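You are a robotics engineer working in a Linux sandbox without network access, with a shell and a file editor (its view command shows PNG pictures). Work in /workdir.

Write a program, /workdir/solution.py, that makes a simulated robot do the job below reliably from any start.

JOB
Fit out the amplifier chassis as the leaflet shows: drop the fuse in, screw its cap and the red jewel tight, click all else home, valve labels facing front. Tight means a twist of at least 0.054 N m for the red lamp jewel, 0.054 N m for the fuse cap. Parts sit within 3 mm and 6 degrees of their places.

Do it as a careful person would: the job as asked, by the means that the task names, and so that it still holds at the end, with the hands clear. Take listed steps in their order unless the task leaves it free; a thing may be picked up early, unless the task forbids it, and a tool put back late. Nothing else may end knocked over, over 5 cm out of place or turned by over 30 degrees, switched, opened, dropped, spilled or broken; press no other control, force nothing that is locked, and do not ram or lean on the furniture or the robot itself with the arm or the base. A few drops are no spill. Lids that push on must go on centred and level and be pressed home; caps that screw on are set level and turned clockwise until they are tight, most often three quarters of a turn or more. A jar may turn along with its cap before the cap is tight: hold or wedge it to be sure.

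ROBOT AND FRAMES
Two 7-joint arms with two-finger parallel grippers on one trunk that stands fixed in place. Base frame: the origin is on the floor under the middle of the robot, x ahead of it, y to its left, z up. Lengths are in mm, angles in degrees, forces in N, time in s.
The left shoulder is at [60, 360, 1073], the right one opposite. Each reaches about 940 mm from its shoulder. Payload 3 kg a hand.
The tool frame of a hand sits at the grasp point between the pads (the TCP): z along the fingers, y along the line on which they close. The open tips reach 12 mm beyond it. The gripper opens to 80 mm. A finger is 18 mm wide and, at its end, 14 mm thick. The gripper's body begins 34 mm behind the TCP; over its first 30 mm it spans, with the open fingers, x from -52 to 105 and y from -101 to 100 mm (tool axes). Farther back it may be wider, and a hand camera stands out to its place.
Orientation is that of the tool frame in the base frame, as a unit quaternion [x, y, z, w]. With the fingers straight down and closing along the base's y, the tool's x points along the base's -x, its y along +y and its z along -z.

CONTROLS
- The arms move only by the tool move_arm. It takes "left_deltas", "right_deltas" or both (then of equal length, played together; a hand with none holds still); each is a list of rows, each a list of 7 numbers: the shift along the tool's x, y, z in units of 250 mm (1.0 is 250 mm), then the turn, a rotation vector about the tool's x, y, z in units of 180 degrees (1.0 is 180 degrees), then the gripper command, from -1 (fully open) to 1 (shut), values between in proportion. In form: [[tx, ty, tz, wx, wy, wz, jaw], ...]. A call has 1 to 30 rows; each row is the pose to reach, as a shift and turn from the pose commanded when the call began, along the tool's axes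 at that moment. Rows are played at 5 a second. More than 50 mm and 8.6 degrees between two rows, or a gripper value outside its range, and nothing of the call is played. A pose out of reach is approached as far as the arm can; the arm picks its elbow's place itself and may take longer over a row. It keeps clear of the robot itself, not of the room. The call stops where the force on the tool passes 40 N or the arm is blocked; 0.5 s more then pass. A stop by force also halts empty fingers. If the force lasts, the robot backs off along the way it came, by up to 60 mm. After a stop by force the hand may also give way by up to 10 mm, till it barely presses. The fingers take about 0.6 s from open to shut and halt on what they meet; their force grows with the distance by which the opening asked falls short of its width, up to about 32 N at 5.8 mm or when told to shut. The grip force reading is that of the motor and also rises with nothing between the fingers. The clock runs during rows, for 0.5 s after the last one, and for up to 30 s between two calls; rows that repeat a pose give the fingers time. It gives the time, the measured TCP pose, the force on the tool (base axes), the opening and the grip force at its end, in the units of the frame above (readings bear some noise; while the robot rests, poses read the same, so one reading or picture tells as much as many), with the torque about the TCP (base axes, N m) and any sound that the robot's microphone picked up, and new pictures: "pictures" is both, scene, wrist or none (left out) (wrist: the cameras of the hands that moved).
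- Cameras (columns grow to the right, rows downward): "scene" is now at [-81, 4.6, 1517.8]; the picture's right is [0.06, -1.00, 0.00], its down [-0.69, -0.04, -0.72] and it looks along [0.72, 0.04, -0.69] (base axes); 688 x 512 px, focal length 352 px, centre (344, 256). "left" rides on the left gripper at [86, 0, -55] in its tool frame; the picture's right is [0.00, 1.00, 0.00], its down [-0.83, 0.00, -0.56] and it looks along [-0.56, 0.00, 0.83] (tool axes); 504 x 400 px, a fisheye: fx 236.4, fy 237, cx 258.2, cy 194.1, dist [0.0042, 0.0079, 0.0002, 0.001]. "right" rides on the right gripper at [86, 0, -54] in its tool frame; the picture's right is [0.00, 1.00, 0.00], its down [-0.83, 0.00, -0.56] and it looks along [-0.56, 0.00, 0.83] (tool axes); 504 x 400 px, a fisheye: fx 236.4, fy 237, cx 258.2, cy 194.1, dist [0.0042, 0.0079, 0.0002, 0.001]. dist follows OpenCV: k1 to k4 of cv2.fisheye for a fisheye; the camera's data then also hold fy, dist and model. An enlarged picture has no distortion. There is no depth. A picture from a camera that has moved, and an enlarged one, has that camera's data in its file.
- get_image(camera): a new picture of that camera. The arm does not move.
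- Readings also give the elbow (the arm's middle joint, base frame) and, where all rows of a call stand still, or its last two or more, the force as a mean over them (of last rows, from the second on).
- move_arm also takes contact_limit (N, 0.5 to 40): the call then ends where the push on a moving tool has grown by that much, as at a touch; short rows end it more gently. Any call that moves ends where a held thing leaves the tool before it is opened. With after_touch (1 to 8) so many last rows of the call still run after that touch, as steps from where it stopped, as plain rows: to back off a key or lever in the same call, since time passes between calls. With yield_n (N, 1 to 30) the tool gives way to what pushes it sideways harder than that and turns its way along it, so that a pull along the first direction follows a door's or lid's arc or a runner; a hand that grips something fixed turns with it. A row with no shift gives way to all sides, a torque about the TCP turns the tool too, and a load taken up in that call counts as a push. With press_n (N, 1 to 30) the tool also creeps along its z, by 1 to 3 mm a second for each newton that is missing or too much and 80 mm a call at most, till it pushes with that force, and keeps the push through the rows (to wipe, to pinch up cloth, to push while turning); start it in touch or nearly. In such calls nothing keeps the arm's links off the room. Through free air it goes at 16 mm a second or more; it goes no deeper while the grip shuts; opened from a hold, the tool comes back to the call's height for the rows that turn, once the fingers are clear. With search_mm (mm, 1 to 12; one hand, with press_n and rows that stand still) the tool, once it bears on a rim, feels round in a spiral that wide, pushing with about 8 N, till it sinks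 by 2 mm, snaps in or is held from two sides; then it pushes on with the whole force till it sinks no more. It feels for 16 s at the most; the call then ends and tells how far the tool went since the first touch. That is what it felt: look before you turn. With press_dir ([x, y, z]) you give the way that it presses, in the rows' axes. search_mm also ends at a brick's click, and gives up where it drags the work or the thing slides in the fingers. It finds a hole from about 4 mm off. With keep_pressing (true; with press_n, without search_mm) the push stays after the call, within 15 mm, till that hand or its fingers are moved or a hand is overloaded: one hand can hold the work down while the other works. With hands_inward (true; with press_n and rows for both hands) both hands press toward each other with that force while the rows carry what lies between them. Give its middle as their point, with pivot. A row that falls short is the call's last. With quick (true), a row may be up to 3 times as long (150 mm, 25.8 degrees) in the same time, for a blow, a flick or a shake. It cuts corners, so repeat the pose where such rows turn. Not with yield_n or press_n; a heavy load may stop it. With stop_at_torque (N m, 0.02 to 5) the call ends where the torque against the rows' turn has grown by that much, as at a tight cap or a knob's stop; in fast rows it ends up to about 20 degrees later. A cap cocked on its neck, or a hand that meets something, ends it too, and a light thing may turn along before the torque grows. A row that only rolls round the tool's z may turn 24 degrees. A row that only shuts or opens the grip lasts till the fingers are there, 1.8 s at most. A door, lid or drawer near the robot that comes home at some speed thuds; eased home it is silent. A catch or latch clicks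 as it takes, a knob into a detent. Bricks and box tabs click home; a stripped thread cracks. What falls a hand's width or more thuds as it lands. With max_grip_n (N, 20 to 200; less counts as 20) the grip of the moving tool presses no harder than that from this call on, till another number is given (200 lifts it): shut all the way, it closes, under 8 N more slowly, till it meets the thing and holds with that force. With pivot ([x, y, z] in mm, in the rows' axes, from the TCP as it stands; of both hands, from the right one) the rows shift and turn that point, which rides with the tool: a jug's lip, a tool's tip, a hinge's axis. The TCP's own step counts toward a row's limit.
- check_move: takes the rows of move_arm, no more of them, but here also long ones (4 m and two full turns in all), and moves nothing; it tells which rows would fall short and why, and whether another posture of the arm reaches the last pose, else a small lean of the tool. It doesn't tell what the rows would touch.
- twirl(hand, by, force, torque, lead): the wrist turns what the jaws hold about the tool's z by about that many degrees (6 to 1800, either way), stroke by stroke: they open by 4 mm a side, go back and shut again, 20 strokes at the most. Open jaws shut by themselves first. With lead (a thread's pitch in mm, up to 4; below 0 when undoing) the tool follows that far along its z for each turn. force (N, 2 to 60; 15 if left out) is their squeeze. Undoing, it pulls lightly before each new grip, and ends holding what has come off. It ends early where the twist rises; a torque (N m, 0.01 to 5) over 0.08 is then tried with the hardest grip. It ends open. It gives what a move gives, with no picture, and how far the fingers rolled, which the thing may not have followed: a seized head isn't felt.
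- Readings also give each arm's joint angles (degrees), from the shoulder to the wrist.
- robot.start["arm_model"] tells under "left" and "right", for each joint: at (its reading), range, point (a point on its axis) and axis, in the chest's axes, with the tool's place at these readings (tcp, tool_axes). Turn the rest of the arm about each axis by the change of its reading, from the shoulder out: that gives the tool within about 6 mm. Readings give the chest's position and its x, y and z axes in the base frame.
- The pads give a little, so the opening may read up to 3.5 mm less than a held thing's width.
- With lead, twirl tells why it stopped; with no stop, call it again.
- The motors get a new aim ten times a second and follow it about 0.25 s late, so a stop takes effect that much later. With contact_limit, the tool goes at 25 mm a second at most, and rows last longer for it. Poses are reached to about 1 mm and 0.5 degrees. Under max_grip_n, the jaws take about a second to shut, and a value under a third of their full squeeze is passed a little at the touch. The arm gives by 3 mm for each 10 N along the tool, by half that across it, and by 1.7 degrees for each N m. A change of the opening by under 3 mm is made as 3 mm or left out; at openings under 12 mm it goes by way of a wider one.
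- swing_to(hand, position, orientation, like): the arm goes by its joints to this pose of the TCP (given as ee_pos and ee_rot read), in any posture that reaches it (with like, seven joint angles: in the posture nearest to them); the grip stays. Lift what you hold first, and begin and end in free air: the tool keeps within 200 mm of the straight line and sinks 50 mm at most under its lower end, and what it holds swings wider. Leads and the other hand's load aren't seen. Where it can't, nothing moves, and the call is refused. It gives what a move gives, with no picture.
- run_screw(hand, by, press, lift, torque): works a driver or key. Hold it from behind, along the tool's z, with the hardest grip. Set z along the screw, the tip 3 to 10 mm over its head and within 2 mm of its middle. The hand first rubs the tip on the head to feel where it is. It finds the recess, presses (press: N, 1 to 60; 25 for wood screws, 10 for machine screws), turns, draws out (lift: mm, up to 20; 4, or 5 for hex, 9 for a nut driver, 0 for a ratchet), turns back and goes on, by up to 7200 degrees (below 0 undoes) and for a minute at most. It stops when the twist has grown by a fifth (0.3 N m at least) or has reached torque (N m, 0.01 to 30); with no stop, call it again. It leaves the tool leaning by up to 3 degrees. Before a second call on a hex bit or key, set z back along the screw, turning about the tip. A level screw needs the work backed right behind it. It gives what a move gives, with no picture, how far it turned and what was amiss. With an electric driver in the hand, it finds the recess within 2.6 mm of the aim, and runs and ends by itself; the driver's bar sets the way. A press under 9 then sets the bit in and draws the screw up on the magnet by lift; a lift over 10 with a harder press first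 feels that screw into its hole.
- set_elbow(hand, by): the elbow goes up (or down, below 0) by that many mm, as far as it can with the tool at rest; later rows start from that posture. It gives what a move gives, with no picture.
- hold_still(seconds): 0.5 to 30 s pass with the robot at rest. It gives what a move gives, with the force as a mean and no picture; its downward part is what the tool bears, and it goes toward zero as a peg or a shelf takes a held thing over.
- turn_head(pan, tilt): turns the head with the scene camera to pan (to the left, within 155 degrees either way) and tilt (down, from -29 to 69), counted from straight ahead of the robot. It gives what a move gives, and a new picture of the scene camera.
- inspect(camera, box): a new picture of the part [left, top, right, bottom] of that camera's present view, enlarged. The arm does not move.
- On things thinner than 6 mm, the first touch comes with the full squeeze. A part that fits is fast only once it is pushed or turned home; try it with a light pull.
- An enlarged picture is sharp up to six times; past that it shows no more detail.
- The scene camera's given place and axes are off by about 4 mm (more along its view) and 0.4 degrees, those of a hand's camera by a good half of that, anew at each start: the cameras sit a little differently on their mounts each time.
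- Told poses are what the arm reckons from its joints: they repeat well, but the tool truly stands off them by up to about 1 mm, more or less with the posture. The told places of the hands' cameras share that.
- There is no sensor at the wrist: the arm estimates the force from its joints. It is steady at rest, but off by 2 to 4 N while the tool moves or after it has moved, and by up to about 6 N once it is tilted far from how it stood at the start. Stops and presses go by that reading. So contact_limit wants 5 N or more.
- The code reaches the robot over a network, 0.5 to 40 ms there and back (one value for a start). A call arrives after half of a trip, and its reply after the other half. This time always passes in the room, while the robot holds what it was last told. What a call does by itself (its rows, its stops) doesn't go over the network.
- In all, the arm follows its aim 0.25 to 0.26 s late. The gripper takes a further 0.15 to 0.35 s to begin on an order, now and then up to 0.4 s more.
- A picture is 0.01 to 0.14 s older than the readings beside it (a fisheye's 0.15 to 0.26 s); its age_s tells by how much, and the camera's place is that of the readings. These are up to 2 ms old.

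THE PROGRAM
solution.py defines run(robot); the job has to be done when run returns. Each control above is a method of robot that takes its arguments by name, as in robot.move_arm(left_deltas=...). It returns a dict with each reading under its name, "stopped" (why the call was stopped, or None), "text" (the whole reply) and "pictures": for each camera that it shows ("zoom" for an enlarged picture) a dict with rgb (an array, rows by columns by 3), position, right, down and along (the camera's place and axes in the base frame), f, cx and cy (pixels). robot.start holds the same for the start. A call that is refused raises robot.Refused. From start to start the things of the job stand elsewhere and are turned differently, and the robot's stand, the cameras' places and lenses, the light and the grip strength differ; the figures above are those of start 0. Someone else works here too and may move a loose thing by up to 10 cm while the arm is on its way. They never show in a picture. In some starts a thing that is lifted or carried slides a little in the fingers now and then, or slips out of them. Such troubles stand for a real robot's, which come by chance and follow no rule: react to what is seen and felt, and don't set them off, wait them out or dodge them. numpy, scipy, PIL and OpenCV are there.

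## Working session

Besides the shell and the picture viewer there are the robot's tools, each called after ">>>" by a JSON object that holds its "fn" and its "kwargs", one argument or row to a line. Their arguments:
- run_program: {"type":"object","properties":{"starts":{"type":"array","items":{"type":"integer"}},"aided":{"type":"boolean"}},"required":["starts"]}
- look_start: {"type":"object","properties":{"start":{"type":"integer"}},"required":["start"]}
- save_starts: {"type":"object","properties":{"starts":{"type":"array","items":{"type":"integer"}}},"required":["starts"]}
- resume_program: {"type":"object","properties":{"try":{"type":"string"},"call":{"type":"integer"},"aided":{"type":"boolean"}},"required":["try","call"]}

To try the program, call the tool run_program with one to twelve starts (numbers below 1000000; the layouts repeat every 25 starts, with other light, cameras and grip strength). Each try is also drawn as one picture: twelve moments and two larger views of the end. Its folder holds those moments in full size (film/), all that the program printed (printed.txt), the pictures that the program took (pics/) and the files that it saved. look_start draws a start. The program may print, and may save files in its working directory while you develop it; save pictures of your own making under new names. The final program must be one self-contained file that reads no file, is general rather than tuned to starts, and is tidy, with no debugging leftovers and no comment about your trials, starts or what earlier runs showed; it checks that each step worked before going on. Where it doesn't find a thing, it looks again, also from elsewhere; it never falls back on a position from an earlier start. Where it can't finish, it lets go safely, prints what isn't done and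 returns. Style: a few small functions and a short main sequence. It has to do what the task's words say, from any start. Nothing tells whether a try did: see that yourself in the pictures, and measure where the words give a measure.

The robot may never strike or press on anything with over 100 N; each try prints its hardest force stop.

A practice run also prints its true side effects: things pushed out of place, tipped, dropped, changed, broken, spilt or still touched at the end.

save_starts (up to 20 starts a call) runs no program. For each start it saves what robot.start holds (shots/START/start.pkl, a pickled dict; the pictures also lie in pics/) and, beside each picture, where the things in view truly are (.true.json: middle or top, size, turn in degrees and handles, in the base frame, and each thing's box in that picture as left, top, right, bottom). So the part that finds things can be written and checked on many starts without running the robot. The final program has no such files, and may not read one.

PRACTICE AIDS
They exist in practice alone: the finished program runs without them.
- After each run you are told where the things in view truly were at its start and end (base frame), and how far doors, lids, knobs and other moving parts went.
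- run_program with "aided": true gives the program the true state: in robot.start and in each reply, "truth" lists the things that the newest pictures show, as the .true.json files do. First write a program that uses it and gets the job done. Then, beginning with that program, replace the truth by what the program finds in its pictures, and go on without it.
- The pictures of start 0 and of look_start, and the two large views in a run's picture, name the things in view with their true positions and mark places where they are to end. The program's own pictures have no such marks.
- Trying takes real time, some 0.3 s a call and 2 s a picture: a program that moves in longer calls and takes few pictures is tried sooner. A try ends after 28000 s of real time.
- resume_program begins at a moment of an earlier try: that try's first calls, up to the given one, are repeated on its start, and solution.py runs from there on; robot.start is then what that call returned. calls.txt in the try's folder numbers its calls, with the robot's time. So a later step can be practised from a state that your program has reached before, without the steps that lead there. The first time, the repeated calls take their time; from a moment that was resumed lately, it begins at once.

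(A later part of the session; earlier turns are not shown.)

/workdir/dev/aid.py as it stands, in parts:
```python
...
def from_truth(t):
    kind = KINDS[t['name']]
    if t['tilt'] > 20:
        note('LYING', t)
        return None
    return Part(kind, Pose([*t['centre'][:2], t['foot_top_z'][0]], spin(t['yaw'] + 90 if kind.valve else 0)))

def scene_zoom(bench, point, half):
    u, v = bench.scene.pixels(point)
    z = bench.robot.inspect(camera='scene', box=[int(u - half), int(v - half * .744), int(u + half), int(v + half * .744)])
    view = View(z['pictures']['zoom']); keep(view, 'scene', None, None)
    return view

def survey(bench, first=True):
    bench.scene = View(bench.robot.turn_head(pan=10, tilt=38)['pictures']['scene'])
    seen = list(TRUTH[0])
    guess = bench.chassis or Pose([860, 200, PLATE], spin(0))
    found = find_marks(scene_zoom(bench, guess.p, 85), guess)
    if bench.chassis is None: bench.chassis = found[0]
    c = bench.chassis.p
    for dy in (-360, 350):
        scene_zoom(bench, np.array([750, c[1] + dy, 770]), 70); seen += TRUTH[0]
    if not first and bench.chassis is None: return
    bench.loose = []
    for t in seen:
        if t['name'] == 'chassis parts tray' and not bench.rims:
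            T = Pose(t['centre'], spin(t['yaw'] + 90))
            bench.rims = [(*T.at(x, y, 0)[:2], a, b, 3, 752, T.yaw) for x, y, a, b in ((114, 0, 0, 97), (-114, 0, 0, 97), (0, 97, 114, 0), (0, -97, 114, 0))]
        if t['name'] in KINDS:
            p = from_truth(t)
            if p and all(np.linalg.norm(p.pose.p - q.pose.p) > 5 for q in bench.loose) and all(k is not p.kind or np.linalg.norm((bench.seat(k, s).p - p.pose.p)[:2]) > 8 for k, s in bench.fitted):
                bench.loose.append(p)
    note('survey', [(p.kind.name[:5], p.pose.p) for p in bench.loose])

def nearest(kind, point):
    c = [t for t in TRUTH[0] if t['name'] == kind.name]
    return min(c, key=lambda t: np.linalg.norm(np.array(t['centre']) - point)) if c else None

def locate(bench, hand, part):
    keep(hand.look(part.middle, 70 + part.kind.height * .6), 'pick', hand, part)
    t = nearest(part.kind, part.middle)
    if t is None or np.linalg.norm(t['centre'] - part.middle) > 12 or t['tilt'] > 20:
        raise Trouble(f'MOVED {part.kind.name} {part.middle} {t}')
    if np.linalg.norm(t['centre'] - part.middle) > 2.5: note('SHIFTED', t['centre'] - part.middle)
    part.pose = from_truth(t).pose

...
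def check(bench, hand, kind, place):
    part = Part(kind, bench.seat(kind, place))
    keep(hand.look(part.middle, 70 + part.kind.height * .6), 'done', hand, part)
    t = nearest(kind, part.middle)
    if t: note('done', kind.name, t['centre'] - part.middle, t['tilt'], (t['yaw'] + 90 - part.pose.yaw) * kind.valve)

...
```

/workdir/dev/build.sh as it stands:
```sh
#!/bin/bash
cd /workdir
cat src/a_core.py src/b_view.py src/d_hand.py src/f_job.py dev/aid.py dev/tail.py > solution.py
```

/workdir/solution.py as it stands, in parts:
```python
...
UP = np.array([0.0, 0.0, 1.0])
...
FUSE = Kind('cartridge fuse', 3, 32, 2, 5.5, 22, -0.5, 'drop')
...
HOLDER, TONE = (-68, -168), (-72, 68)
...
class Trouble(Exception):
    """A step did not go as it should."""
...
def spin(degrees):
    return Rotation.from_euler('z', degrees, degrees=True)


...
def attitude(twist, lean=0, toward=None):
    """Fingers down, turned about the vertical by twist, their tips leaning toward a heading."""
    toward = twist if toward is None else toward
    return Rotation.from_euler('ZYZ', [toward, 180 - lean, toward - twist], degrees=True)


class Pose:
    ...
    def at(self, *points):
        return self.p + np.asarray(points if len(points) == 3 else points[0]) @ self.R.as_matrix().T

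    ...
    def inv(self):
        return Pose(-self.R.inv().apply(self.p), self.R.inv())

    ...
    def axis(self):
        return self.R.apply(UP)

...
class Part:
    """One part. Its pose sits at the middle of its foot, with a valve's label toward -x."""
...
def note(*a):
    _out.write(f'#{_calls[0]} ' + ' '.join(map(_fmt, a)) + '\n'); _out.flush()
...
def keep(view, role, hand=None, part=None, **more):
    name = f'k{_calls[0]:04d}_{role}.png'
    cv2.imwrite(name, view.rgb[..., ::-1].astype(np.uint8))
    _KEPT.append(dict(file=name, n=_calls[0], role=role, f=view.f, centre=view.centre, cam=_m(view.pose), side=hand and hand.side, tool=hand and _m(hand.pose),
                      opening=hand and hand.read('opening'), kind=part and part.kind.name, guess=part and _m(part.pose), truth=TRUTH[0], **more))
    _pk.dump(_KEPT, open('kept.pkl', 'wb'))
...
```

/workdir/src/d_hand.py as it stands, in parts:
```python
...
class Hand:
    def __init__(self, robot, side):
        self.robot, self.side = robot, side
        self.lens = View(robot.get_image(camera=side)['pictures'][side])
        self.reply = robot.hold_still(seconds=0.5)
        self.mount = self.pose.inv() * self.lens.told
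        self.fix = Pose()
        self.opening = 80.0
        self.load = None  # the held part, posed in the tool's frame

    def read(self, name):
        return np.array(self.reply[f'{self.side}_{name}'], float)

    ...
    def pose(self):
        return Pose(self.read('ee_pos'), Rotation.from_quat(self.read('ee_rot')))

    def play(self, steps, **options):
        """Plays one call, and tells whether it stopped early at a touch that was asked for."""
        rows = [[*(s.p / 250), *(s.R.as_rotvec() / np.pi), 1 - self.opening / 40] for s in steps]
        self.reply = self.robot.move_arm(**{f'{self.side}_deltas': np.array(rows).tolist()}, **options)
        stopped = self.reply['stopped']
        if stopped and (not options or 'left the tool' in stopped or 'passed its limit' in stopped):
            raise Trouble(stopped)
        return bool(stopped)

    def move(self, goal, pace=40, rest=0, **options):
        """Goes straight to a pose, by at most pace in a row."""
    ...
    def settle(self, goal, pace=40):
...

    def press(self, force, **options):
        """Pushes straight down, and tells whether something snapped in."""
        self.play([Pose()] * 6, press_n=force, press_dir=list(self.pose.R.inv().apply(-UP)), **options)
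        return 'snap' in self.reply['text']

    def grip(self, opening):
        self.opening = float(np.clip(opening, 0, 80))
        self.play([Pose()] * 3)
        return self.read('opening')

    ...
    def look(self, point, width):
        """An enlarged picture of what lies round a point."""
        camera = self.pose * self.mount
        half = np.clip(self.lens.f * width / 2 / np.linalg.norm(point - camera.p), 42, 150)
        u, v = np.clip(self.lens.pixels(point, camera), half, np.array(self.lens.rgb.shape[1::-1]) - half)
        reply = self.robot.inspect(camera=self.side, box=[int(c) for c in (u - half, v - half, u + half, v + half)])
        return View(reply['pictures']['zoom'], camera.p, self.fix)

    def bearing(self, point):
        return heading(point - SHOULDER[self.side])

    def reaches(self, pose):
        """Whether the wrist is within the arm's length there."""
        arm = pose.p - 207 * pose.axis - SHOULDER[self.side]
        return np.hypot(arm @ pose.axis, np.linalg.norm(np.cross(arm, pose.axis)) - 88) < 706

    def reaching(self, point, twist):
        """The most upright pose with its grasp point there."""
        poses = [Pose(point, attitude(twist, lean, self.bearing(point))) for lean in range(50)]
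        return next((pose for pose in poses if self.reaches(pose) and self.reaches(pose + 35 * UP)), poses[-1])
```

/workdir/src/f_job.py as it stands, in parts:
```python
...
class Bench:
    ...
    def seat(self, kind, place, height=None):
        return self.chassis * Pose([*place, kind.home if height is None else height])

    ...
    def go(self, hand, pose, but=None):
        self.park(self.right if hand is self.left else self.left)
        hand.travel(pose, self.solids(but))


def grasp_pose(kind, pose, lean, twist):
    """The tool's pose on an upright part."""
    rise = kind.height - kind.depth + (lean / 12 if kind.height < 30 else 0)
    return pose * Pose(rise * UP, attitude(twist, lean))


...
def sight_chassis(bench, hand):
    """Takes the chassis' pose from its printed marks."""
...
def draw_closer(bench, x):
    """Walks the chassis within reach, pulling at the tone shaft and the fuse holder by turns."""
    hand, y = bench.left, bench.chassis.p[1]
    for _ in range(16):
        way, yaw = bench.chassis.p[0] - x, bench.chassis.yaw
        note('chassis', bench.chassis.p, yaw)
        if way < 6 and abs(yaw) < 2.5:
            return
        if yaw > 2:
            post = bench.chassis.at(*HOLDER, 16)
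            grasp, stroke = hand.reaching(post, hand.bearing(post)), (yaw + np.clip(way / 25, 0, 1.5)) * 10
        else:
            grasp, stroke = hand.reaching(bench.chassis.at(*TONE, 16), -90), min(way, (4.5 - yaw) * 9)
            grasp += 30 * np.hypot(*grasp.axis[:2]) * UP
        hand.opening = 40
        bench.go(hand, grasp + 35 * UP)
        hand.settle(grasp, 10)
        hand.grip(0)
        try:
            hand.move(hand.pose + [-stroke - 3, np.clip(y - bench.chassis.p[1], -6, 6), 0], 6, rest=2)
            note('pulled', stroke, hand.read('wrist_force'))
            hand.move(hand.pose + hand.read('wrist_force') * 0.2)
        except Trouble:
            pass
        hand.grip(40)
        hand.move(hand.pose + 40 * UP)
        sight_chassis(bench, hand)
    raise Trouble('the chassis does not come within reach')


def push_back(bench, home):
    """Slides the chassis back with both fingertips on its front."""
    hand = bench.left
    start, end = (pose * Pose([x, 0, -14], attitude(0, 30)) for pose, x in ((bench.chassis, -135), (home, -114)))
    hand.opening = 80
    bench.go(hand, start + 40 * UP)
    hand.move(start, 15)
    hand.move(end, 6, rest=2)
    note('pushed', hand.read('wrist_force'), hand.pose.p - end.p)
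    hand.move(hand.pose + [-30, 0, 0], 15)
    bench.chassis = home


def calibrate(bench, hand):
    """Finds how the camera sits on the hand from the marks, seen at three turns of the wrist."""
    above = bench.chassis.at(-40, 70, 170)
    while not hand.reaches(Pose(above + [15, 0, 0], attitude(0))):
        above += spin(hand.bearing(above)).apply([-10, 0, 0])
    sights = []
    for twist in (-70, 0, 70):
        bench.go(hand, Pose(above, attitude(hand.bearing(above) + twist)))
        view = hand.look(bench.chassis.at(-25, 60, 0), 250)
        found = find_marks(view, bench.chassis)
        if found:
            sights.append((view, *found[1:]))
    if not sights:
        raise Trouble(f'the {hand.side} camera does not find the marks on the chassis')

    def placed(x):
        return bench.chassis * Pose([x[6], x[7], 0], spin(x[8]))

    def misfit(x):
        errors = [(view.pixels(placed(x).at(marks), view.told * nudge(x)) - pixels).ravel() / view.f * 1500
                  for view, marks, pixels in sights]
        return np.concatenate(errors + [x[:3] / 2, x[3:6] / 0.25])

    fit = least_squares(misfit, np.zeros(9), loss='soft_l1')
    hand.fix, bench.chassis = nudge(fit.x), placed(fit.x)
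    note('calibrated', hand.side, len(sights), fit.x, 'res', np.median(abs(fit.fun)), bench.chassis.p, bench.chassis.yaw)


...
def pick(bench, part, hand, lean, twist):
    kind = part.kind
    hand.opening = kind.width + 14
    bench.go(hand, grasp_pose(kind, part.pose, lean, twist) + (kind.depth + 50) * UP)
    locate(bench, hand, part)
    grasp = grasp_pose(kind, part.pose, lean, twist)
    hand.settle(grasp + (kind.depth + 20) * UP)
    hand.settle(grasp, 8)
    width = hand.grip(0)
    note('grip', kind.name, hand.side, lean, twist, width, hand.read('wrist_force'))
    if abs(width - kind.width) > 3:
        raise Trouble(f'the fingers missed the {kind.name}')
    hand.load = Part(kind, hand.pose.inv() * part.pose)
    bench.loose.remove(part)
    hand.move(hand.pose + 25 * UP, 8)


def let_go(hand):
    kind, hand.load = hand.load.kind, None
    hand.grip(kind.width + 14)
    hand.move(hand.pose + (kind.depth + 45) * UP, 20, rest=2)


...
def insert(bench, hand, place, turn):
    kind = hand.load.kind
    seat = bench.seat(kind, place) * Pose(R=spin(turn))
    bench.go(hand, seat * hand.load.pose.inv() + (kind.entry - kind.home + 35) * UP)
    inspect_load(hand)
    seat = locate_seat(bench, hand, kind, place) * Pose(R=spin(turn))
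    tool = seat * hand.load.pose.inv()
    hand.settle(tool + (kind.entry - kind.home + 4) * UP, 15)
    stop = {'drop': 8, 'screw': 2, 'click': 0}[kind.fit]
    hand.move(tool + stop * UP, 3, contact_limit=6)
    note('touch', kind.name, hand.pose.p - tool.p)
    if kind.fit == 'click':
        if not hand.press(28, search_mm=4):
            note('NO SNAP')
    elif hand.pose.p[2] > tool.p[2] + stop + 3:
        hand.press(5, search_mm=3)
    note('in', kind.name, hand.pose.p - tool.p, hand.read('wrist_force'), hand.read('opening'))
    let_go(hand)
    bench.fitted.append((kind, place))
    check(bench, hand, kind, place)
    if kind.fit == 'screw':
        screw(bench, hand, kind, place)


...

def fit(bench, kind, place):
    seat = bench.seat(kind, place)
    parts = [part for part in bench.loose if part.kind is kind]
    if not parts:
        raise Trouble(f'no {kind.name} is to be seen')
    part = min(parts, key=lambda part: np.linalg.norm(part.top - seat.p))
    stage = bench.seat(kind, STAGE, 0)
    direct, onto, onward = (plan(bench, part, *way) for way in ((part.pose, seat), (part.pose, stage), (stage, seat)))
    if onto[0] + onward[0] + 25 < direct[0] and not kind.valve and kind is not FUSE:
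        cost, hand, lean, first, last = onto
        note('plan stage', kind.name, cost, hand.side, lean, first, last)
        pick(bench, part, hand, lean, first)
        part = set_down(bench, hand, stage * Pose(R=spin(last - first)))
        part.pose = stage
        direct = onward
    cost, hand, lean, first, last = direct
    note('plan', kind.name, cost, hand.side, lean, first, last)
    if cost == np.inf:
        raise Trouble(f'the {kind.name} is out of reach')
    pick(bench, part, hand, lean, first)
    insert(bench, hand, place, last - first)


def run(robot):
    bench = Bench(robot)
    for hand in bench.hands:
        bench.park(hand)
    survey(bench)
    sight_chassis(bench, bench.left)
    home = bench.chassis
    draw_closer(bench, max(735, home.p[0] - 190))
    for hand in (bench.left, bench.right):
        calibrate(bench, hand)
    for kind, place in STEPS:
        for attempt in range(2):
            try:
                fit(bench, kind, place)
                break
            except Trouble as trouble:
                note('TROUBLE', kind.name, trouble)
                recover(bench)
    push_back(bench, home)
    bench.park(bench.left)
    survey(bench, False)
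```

View /workdir/dev/a.png

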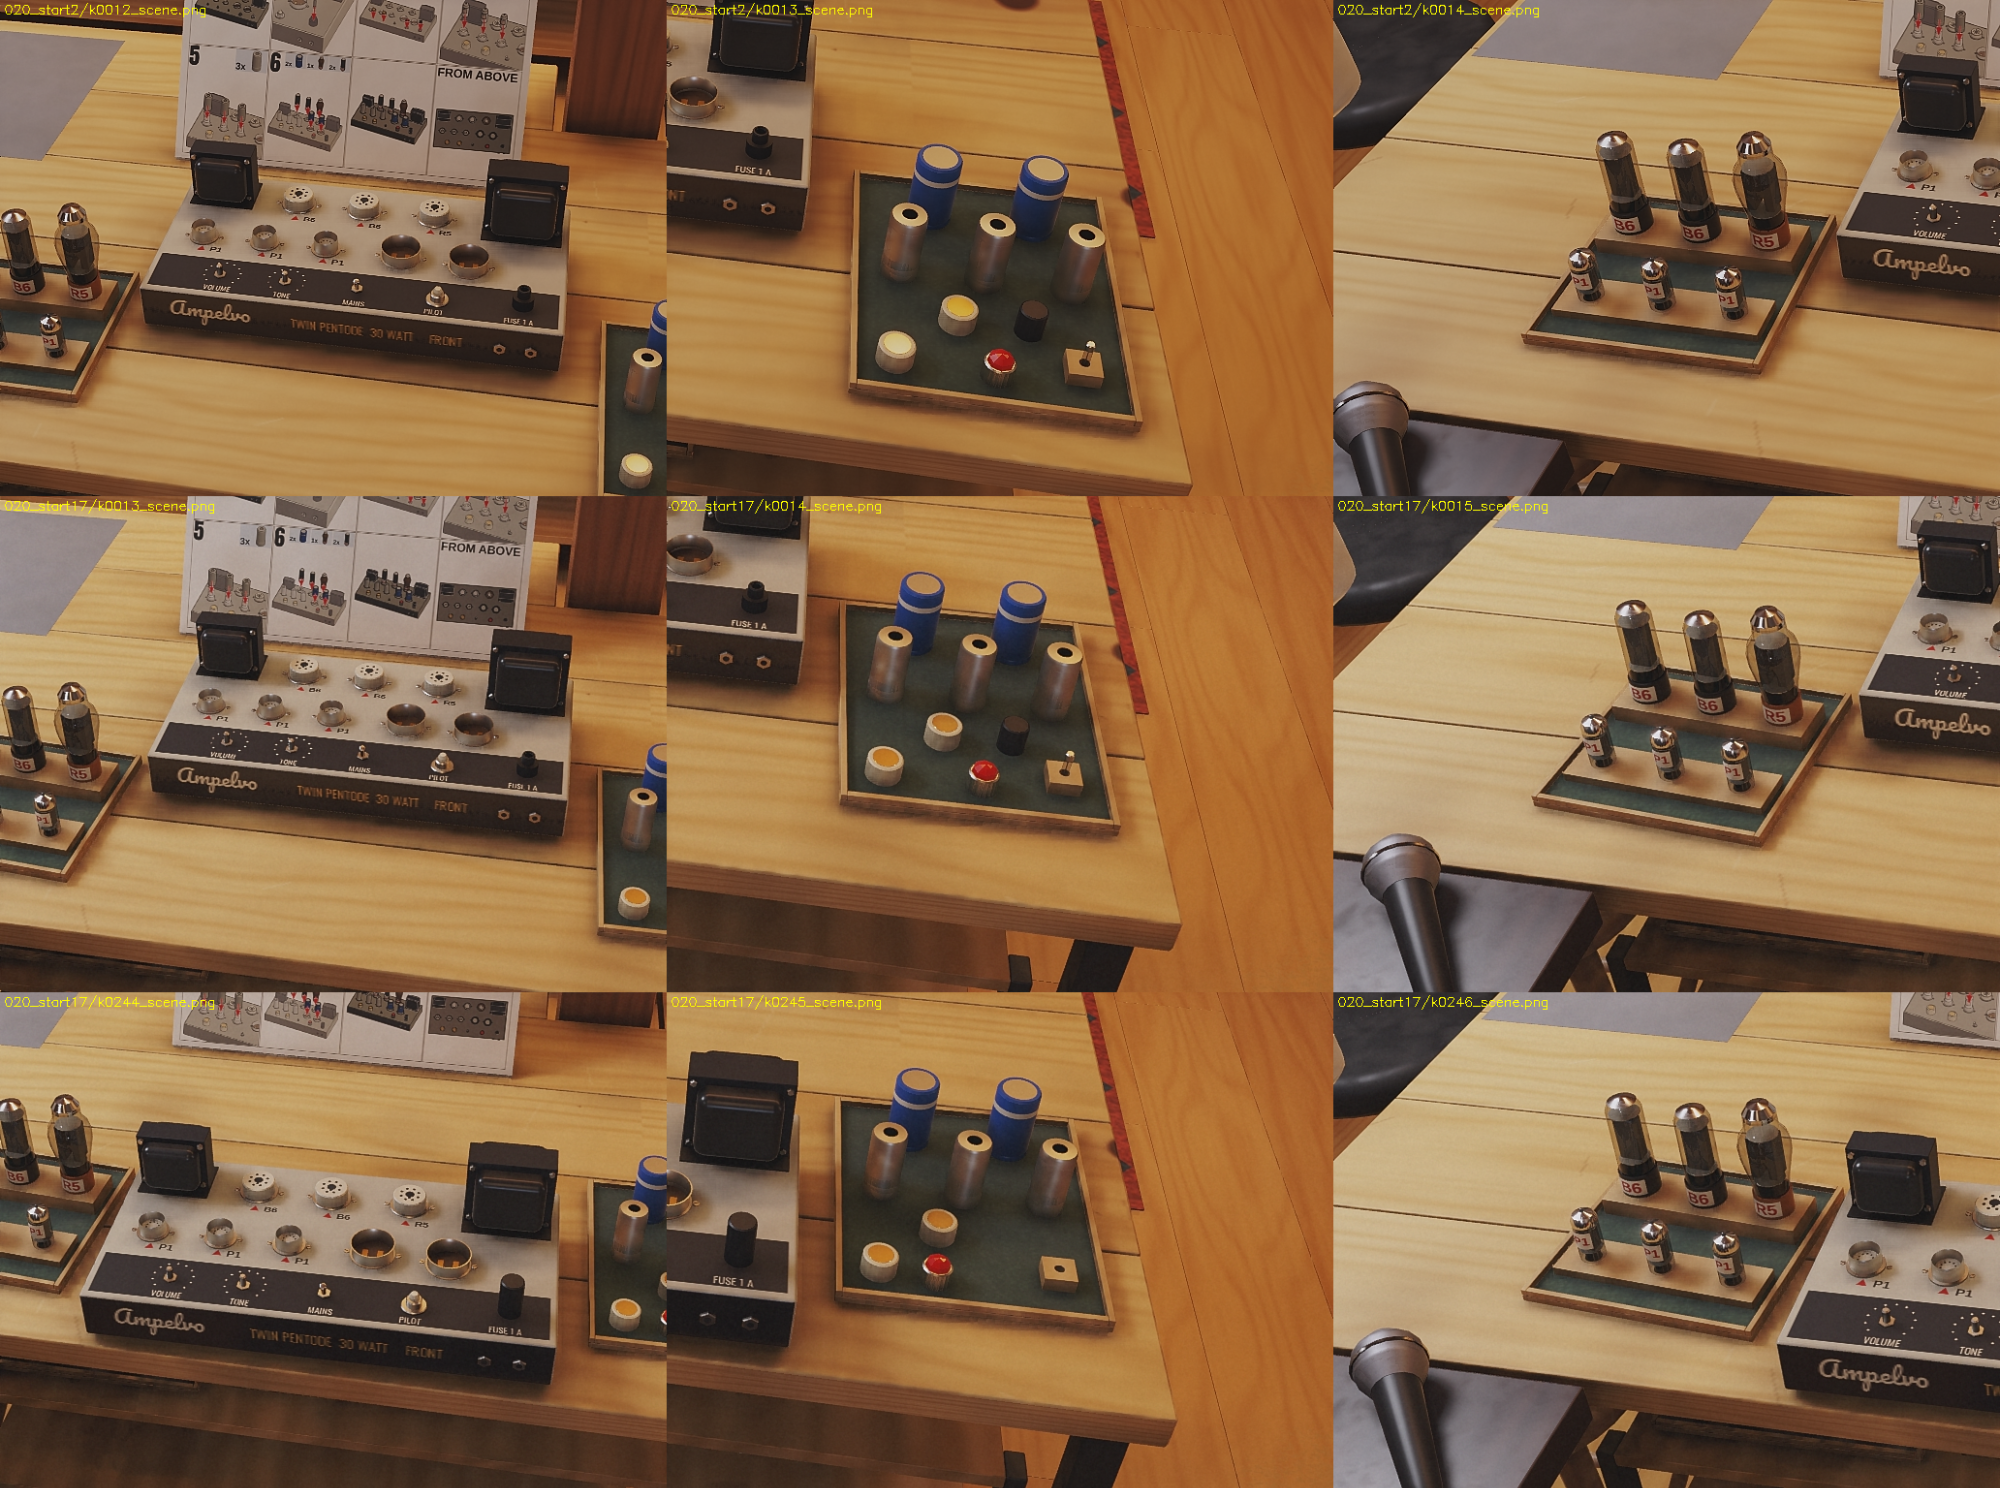

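View /workdir/dev/b.png

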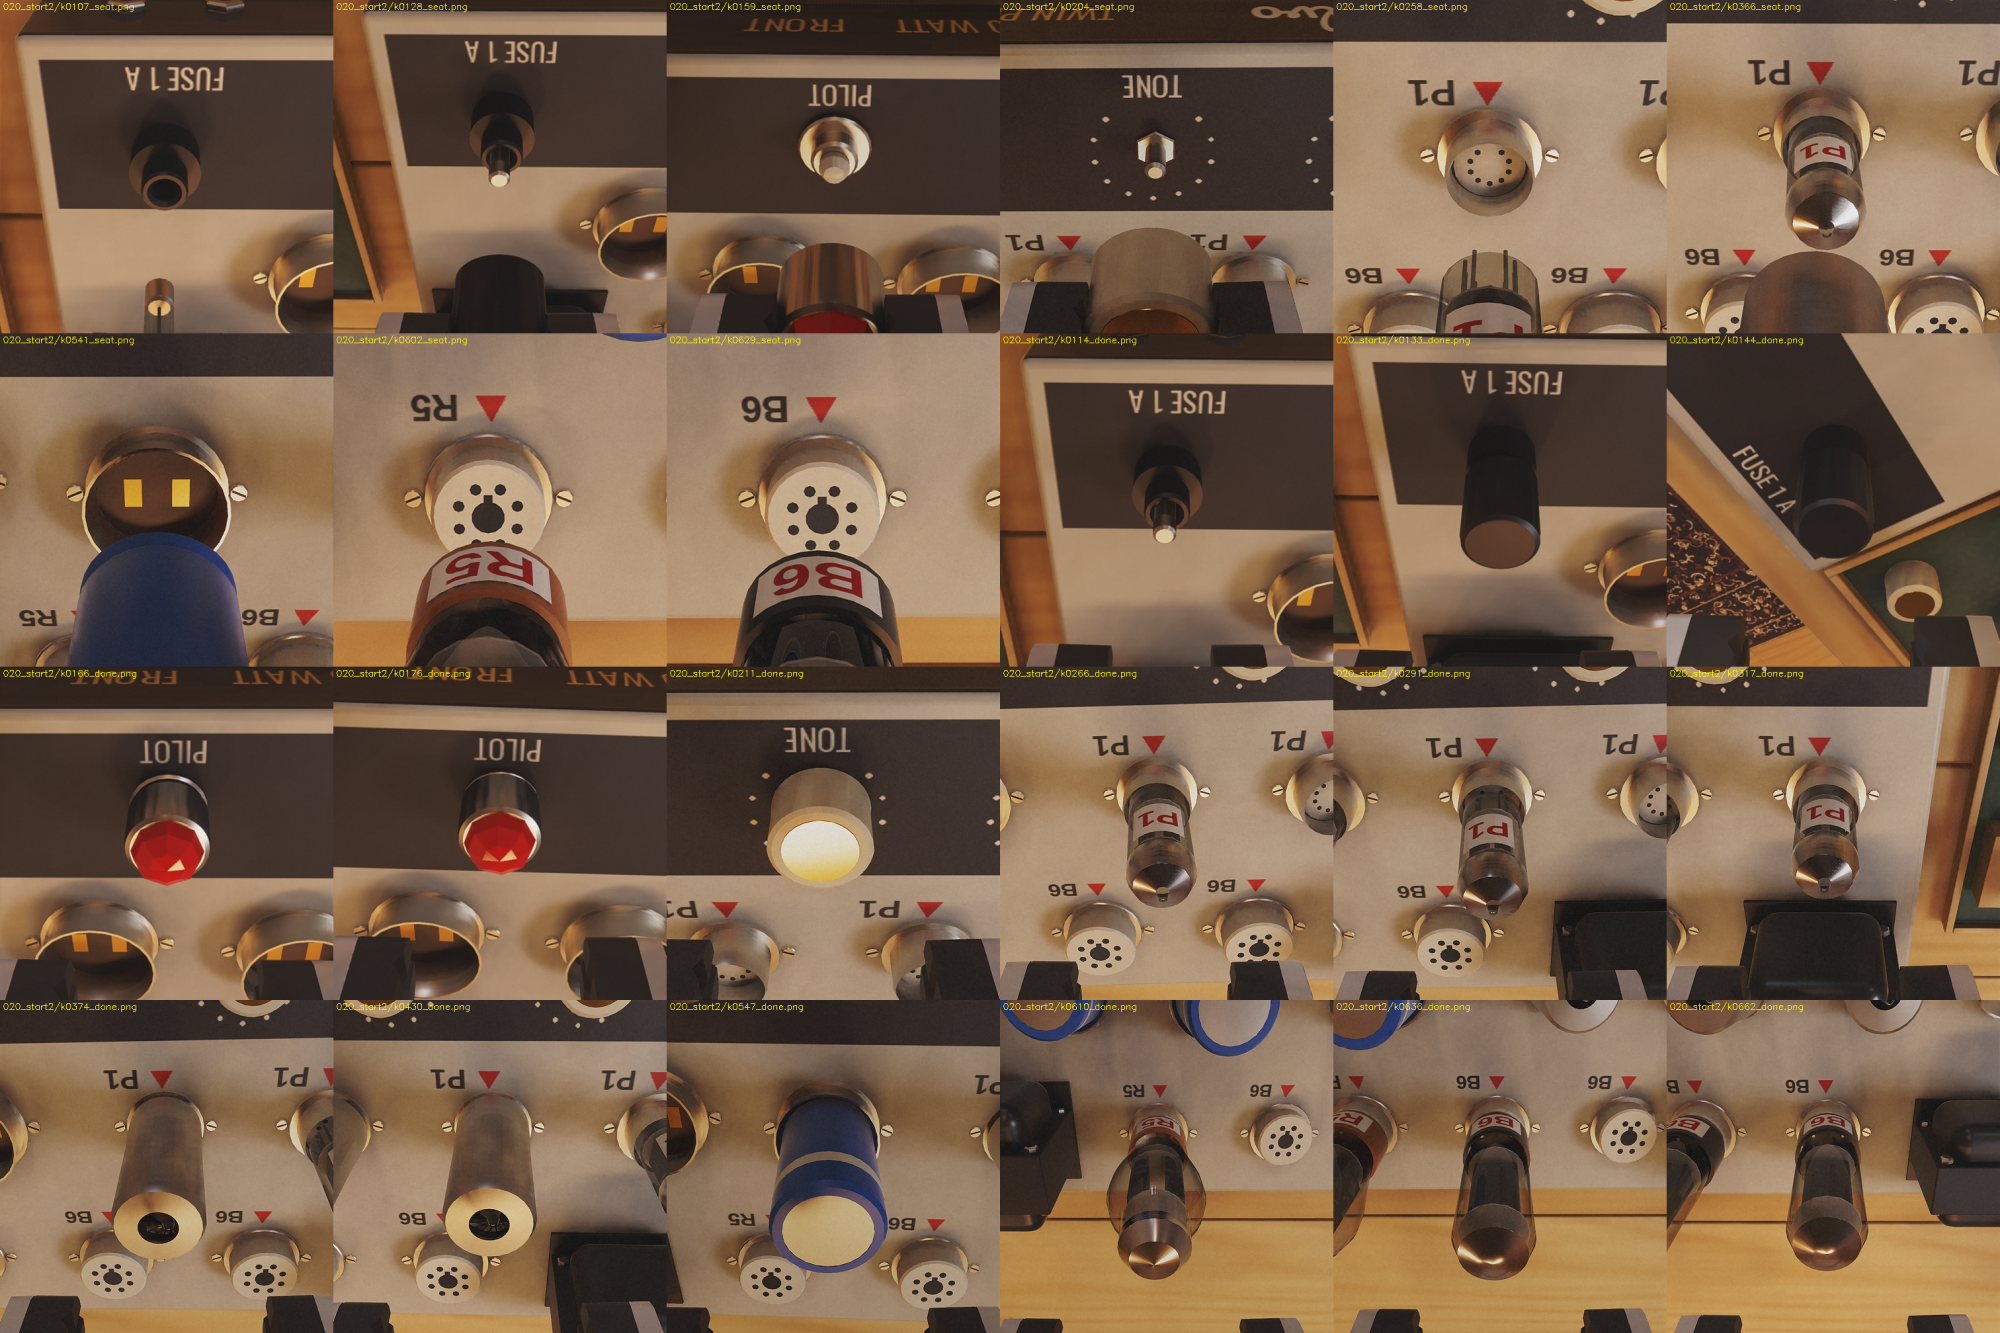

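```bash
cd /workdir && python3 - <<'E'
def sub(f,a,b):
    s=open(f).read(); assert a in s,(f,a); open(f,'w').write(s.replace(a,b))
def between(f,a,b,new):
    s=open(f).read(); i=s.index(a); j=s.index(b,i); open(f,'w').write(s[:i]+new+s[j:])
H='src/d_hand.py';J='src/f_job.py'
sub(H,"        self.load = None  # the held part, posed in the tool's frame\n","        self.load = None  # the held part, posed in the tool's frame\n        self.snapped = False\n")
sub(H,"        stopped = self.reply['stopped']\n","        self.snapped |= 'snap' in self.reply['text']\n        stopped = self.reply['stopped']\n")
between(H,"    def press(","    def grip(",'''    def press(self, force, **options):
        """Pushes straight down."""
        self.play([Pose()] * 10, press_n=force, press_dir=list(self.pose.R.inv().apply(-UP)), **options)

''')
sub(J,"for _ in range(16):","for _ in range(24):")
between(J,"        if yaw > 2:","        hand.opening = 40",'''        post = bench.chassis.at(*(HOLDER if yaw > 2 else TONE), 16)
        stroke = (yaw + np.clip(way / 25, 0, 1.5)) * 10 if yaw > 2 else min(way, (4.5 - yaw) * 9)
        grasp = hand.reaching(post, -90)
        if grasp.axis[2] < -0.95:
            grasp += 30 * np.hypot(*grasp.axis[:2]) * UP
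        else:
            grasp, stroke = hand.reaching(post, hand.bearing(post)), min(stroke, 42)
        note('stroke', yaw > 2, stroke, grasp)
''')
between(J,"def push_back(","def calibrate(",'''def push_back(bench, home):
    """Walks the chassis back, pushing at the two ends of its front by turns."""
    hand, way = bench.left, home.p[0] - bench.chassis.p[0]
    stops = [0, 0, *np.linspace(0, way, int(way / 32) + 2)[1:], way]
    hand.opening = 0
    for k, (reached, stop) in enumerate(zip(stops, stops[2:])):
        near, far = (bench.chassis * Pose([x, 170 * (-1) ** k, -8], attitude(0, 30)) for x in (reached - 135, stop - 114))
        if k == 0:
            bench.go(hand, near)
        hand.move(hand.pose + [near.p[0] - hand.pose.p[0], 0, 0])
        hand.move(near)
        hand.move(far, 5, rest=1, contact_limit=36)
        note('pushed', hand.read('wrist_force'), hand.pose.p - far.p)
    hand.move(hand.pose + [-40, 0, 0])
    bench.chassis = home
    sight_chassis(bench, hand)
    note('back', bench.chassis.p - home.p, bench.chassis.yaw)


''')
between(J,"    hand.settle(tool + (kind.entry - kind.home + 4) * UP, 15)","def fit(",'''    rim = kind.entry - kind.home
    hand.settle(tool + (rim + 6) * UP, 15)
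    hand.snapped = False
    stop = {'drop': 8, 'screw': 2, 'click': 0}[kind.fit]
    hand.move(tool + stop * UP, 3, contact_limit=6)
    note('touch', kind.name, hand.pose.p - tool.p, hand.read('wrist_force'))
    if hand.pose.p[2] - tool.p[2] > max(min(rim, 14) - 3, stop + 3):
        hand.press(28 if kind.fit == 'click' else 5, search_mm=4)
    if kind.fit == 'click' and not hand.snapped:
        hand.press(30)
    note('in', kind.name, hand.snapped, hand.pose.p - tool.p, hand.read('wrist_force'), hand.read('opening'))
    let_go(hand)
    bench.fitted.append((kind, place))
    check(bench, hand, kind, place)
    if kind.fit == 'screw':
        screw(bench, hand, kind, place)
    if kind.fit == 'click' and not hand.snapped:
        thumb(bench, hand, kind, place)


def thumb(bench, hand, kind, place):
    """Presses on the top of a part with shut fingers."""
    top = Part(kind, bench.seat(kind, place)).top
    tip = hand.reaching(top + 12 * UP, 0)
    hand.opening = 0
    bench.go(hand, tip + 25 * UP)
    hand.move(tip + -12 * UP, 2, contact_limit=34)
    note('THUMB', kind.name, hand.snapped, hand.pose.p - tip.p, hand.read('wrist_force'))
    hand.move(tip + 50 * UP, 20, rest=2)
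    check(bench, hand, kind, place)


def screw(bench, hand, kind, place):
    grasp = grasp_pose(kind, bench.seat(kind, place, kind.home + 3), 0, 50)
    if not hand.reaches(grasp + 30 * UP):
        hand = bench.left
    hand.opening = kind.width + 14
    bench.go(hand, grasp + 30 * UP)
    for stroke in range(16):
        hand.settle(grasp + -min(stroke * 100 / 360, 3) * UP, 8)
        hand.reply = bench.robot.twirl(hand=hand.side, by=100, force=15, torque=0.1, lead=1)
        note('twirl', hand.pose.p - grasp.p, hand.pose.yaw, hand.read('joint angles'), hand.reply['time_s'])
        if 'torque asked for' in hand.reply['text']:
            break
    hand.move(hand.pose + 45 * UP, 20, rest=2)
    check(bench, hand, kind, place)


''')
sub(J,"onward[0] + 25 <","onward[0] + 55 <")
sub(J,"    hand.settle(grasp + (kind.depth + 20) * UP)\n","    hand.move(grasp + (kind.depth + 20) * UP, rest=1)\n")
sub(J,"            except Trouble as trouble:\n                note('TROUBLE', kind.name, trouble)","            except Trouble as trouble:\n                note('TROUBLE', kind.name, trouble, bench.left.pose.p, bench.right.pose.p)")
sub('dev/aid.py',"    t = nearest(part.kind, part.middle)\n    if t is None or","    if np.random.rand() < .3: keep(hand.look(part.middle, 260), 'wide', hand, part)\n    t = nearest(part.kind, part.middle)\n    if t is None or")
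sub('dev/aid.py',"        raise Trouble(f'MOVED {part.kind.name} {part.middle} {t}')","        keep(hand.look(part.middle, 260), 'wide', hand, part)\n        raise Trouble(f'MOVED {part.kind.name} {part.middle} {t and (t[\"centre\"], t[\"yaw\"], t[\"tilt\"])}')")
sub('dev/aid.py',"note('LYING', t)","note('LYING', t['name'], t['centre'], t['yaw'], t['tilt'])")
sub('dev/aid.py',"    for dy in (-360, 350):","    for dy in (-370, 350):")
sub('dev/aid.py',"    guess = bench.chassis or","    keep(bench.scene, 'full')\n    guess = bench.chassis or")
sub('dev/aid.py',"    if not first and bench.chassis is None: return\n","    if not any(t['name'] == FUSE.name for t in seen) and not bench.fitted:\n        T = [t for t in seen if t['name'] == 'chassis parts tray'][0]\n        scene_zoom(bench, Pose(T['centre'], spin(T['yaw'] + 90)).at(-75, -64, 10), 30); seen += TRUTH[0]\n")
sub('dev/aid.py',"    note('survey', [(p.kind.name[:5], p.pose.p) for p in bench.loose])","    note('survey', len(bench.loose))")
E
dev/build.sh; python3 -c "import ast;ast.parse(open('solution.py').read())"
```

```text
(no output)
```

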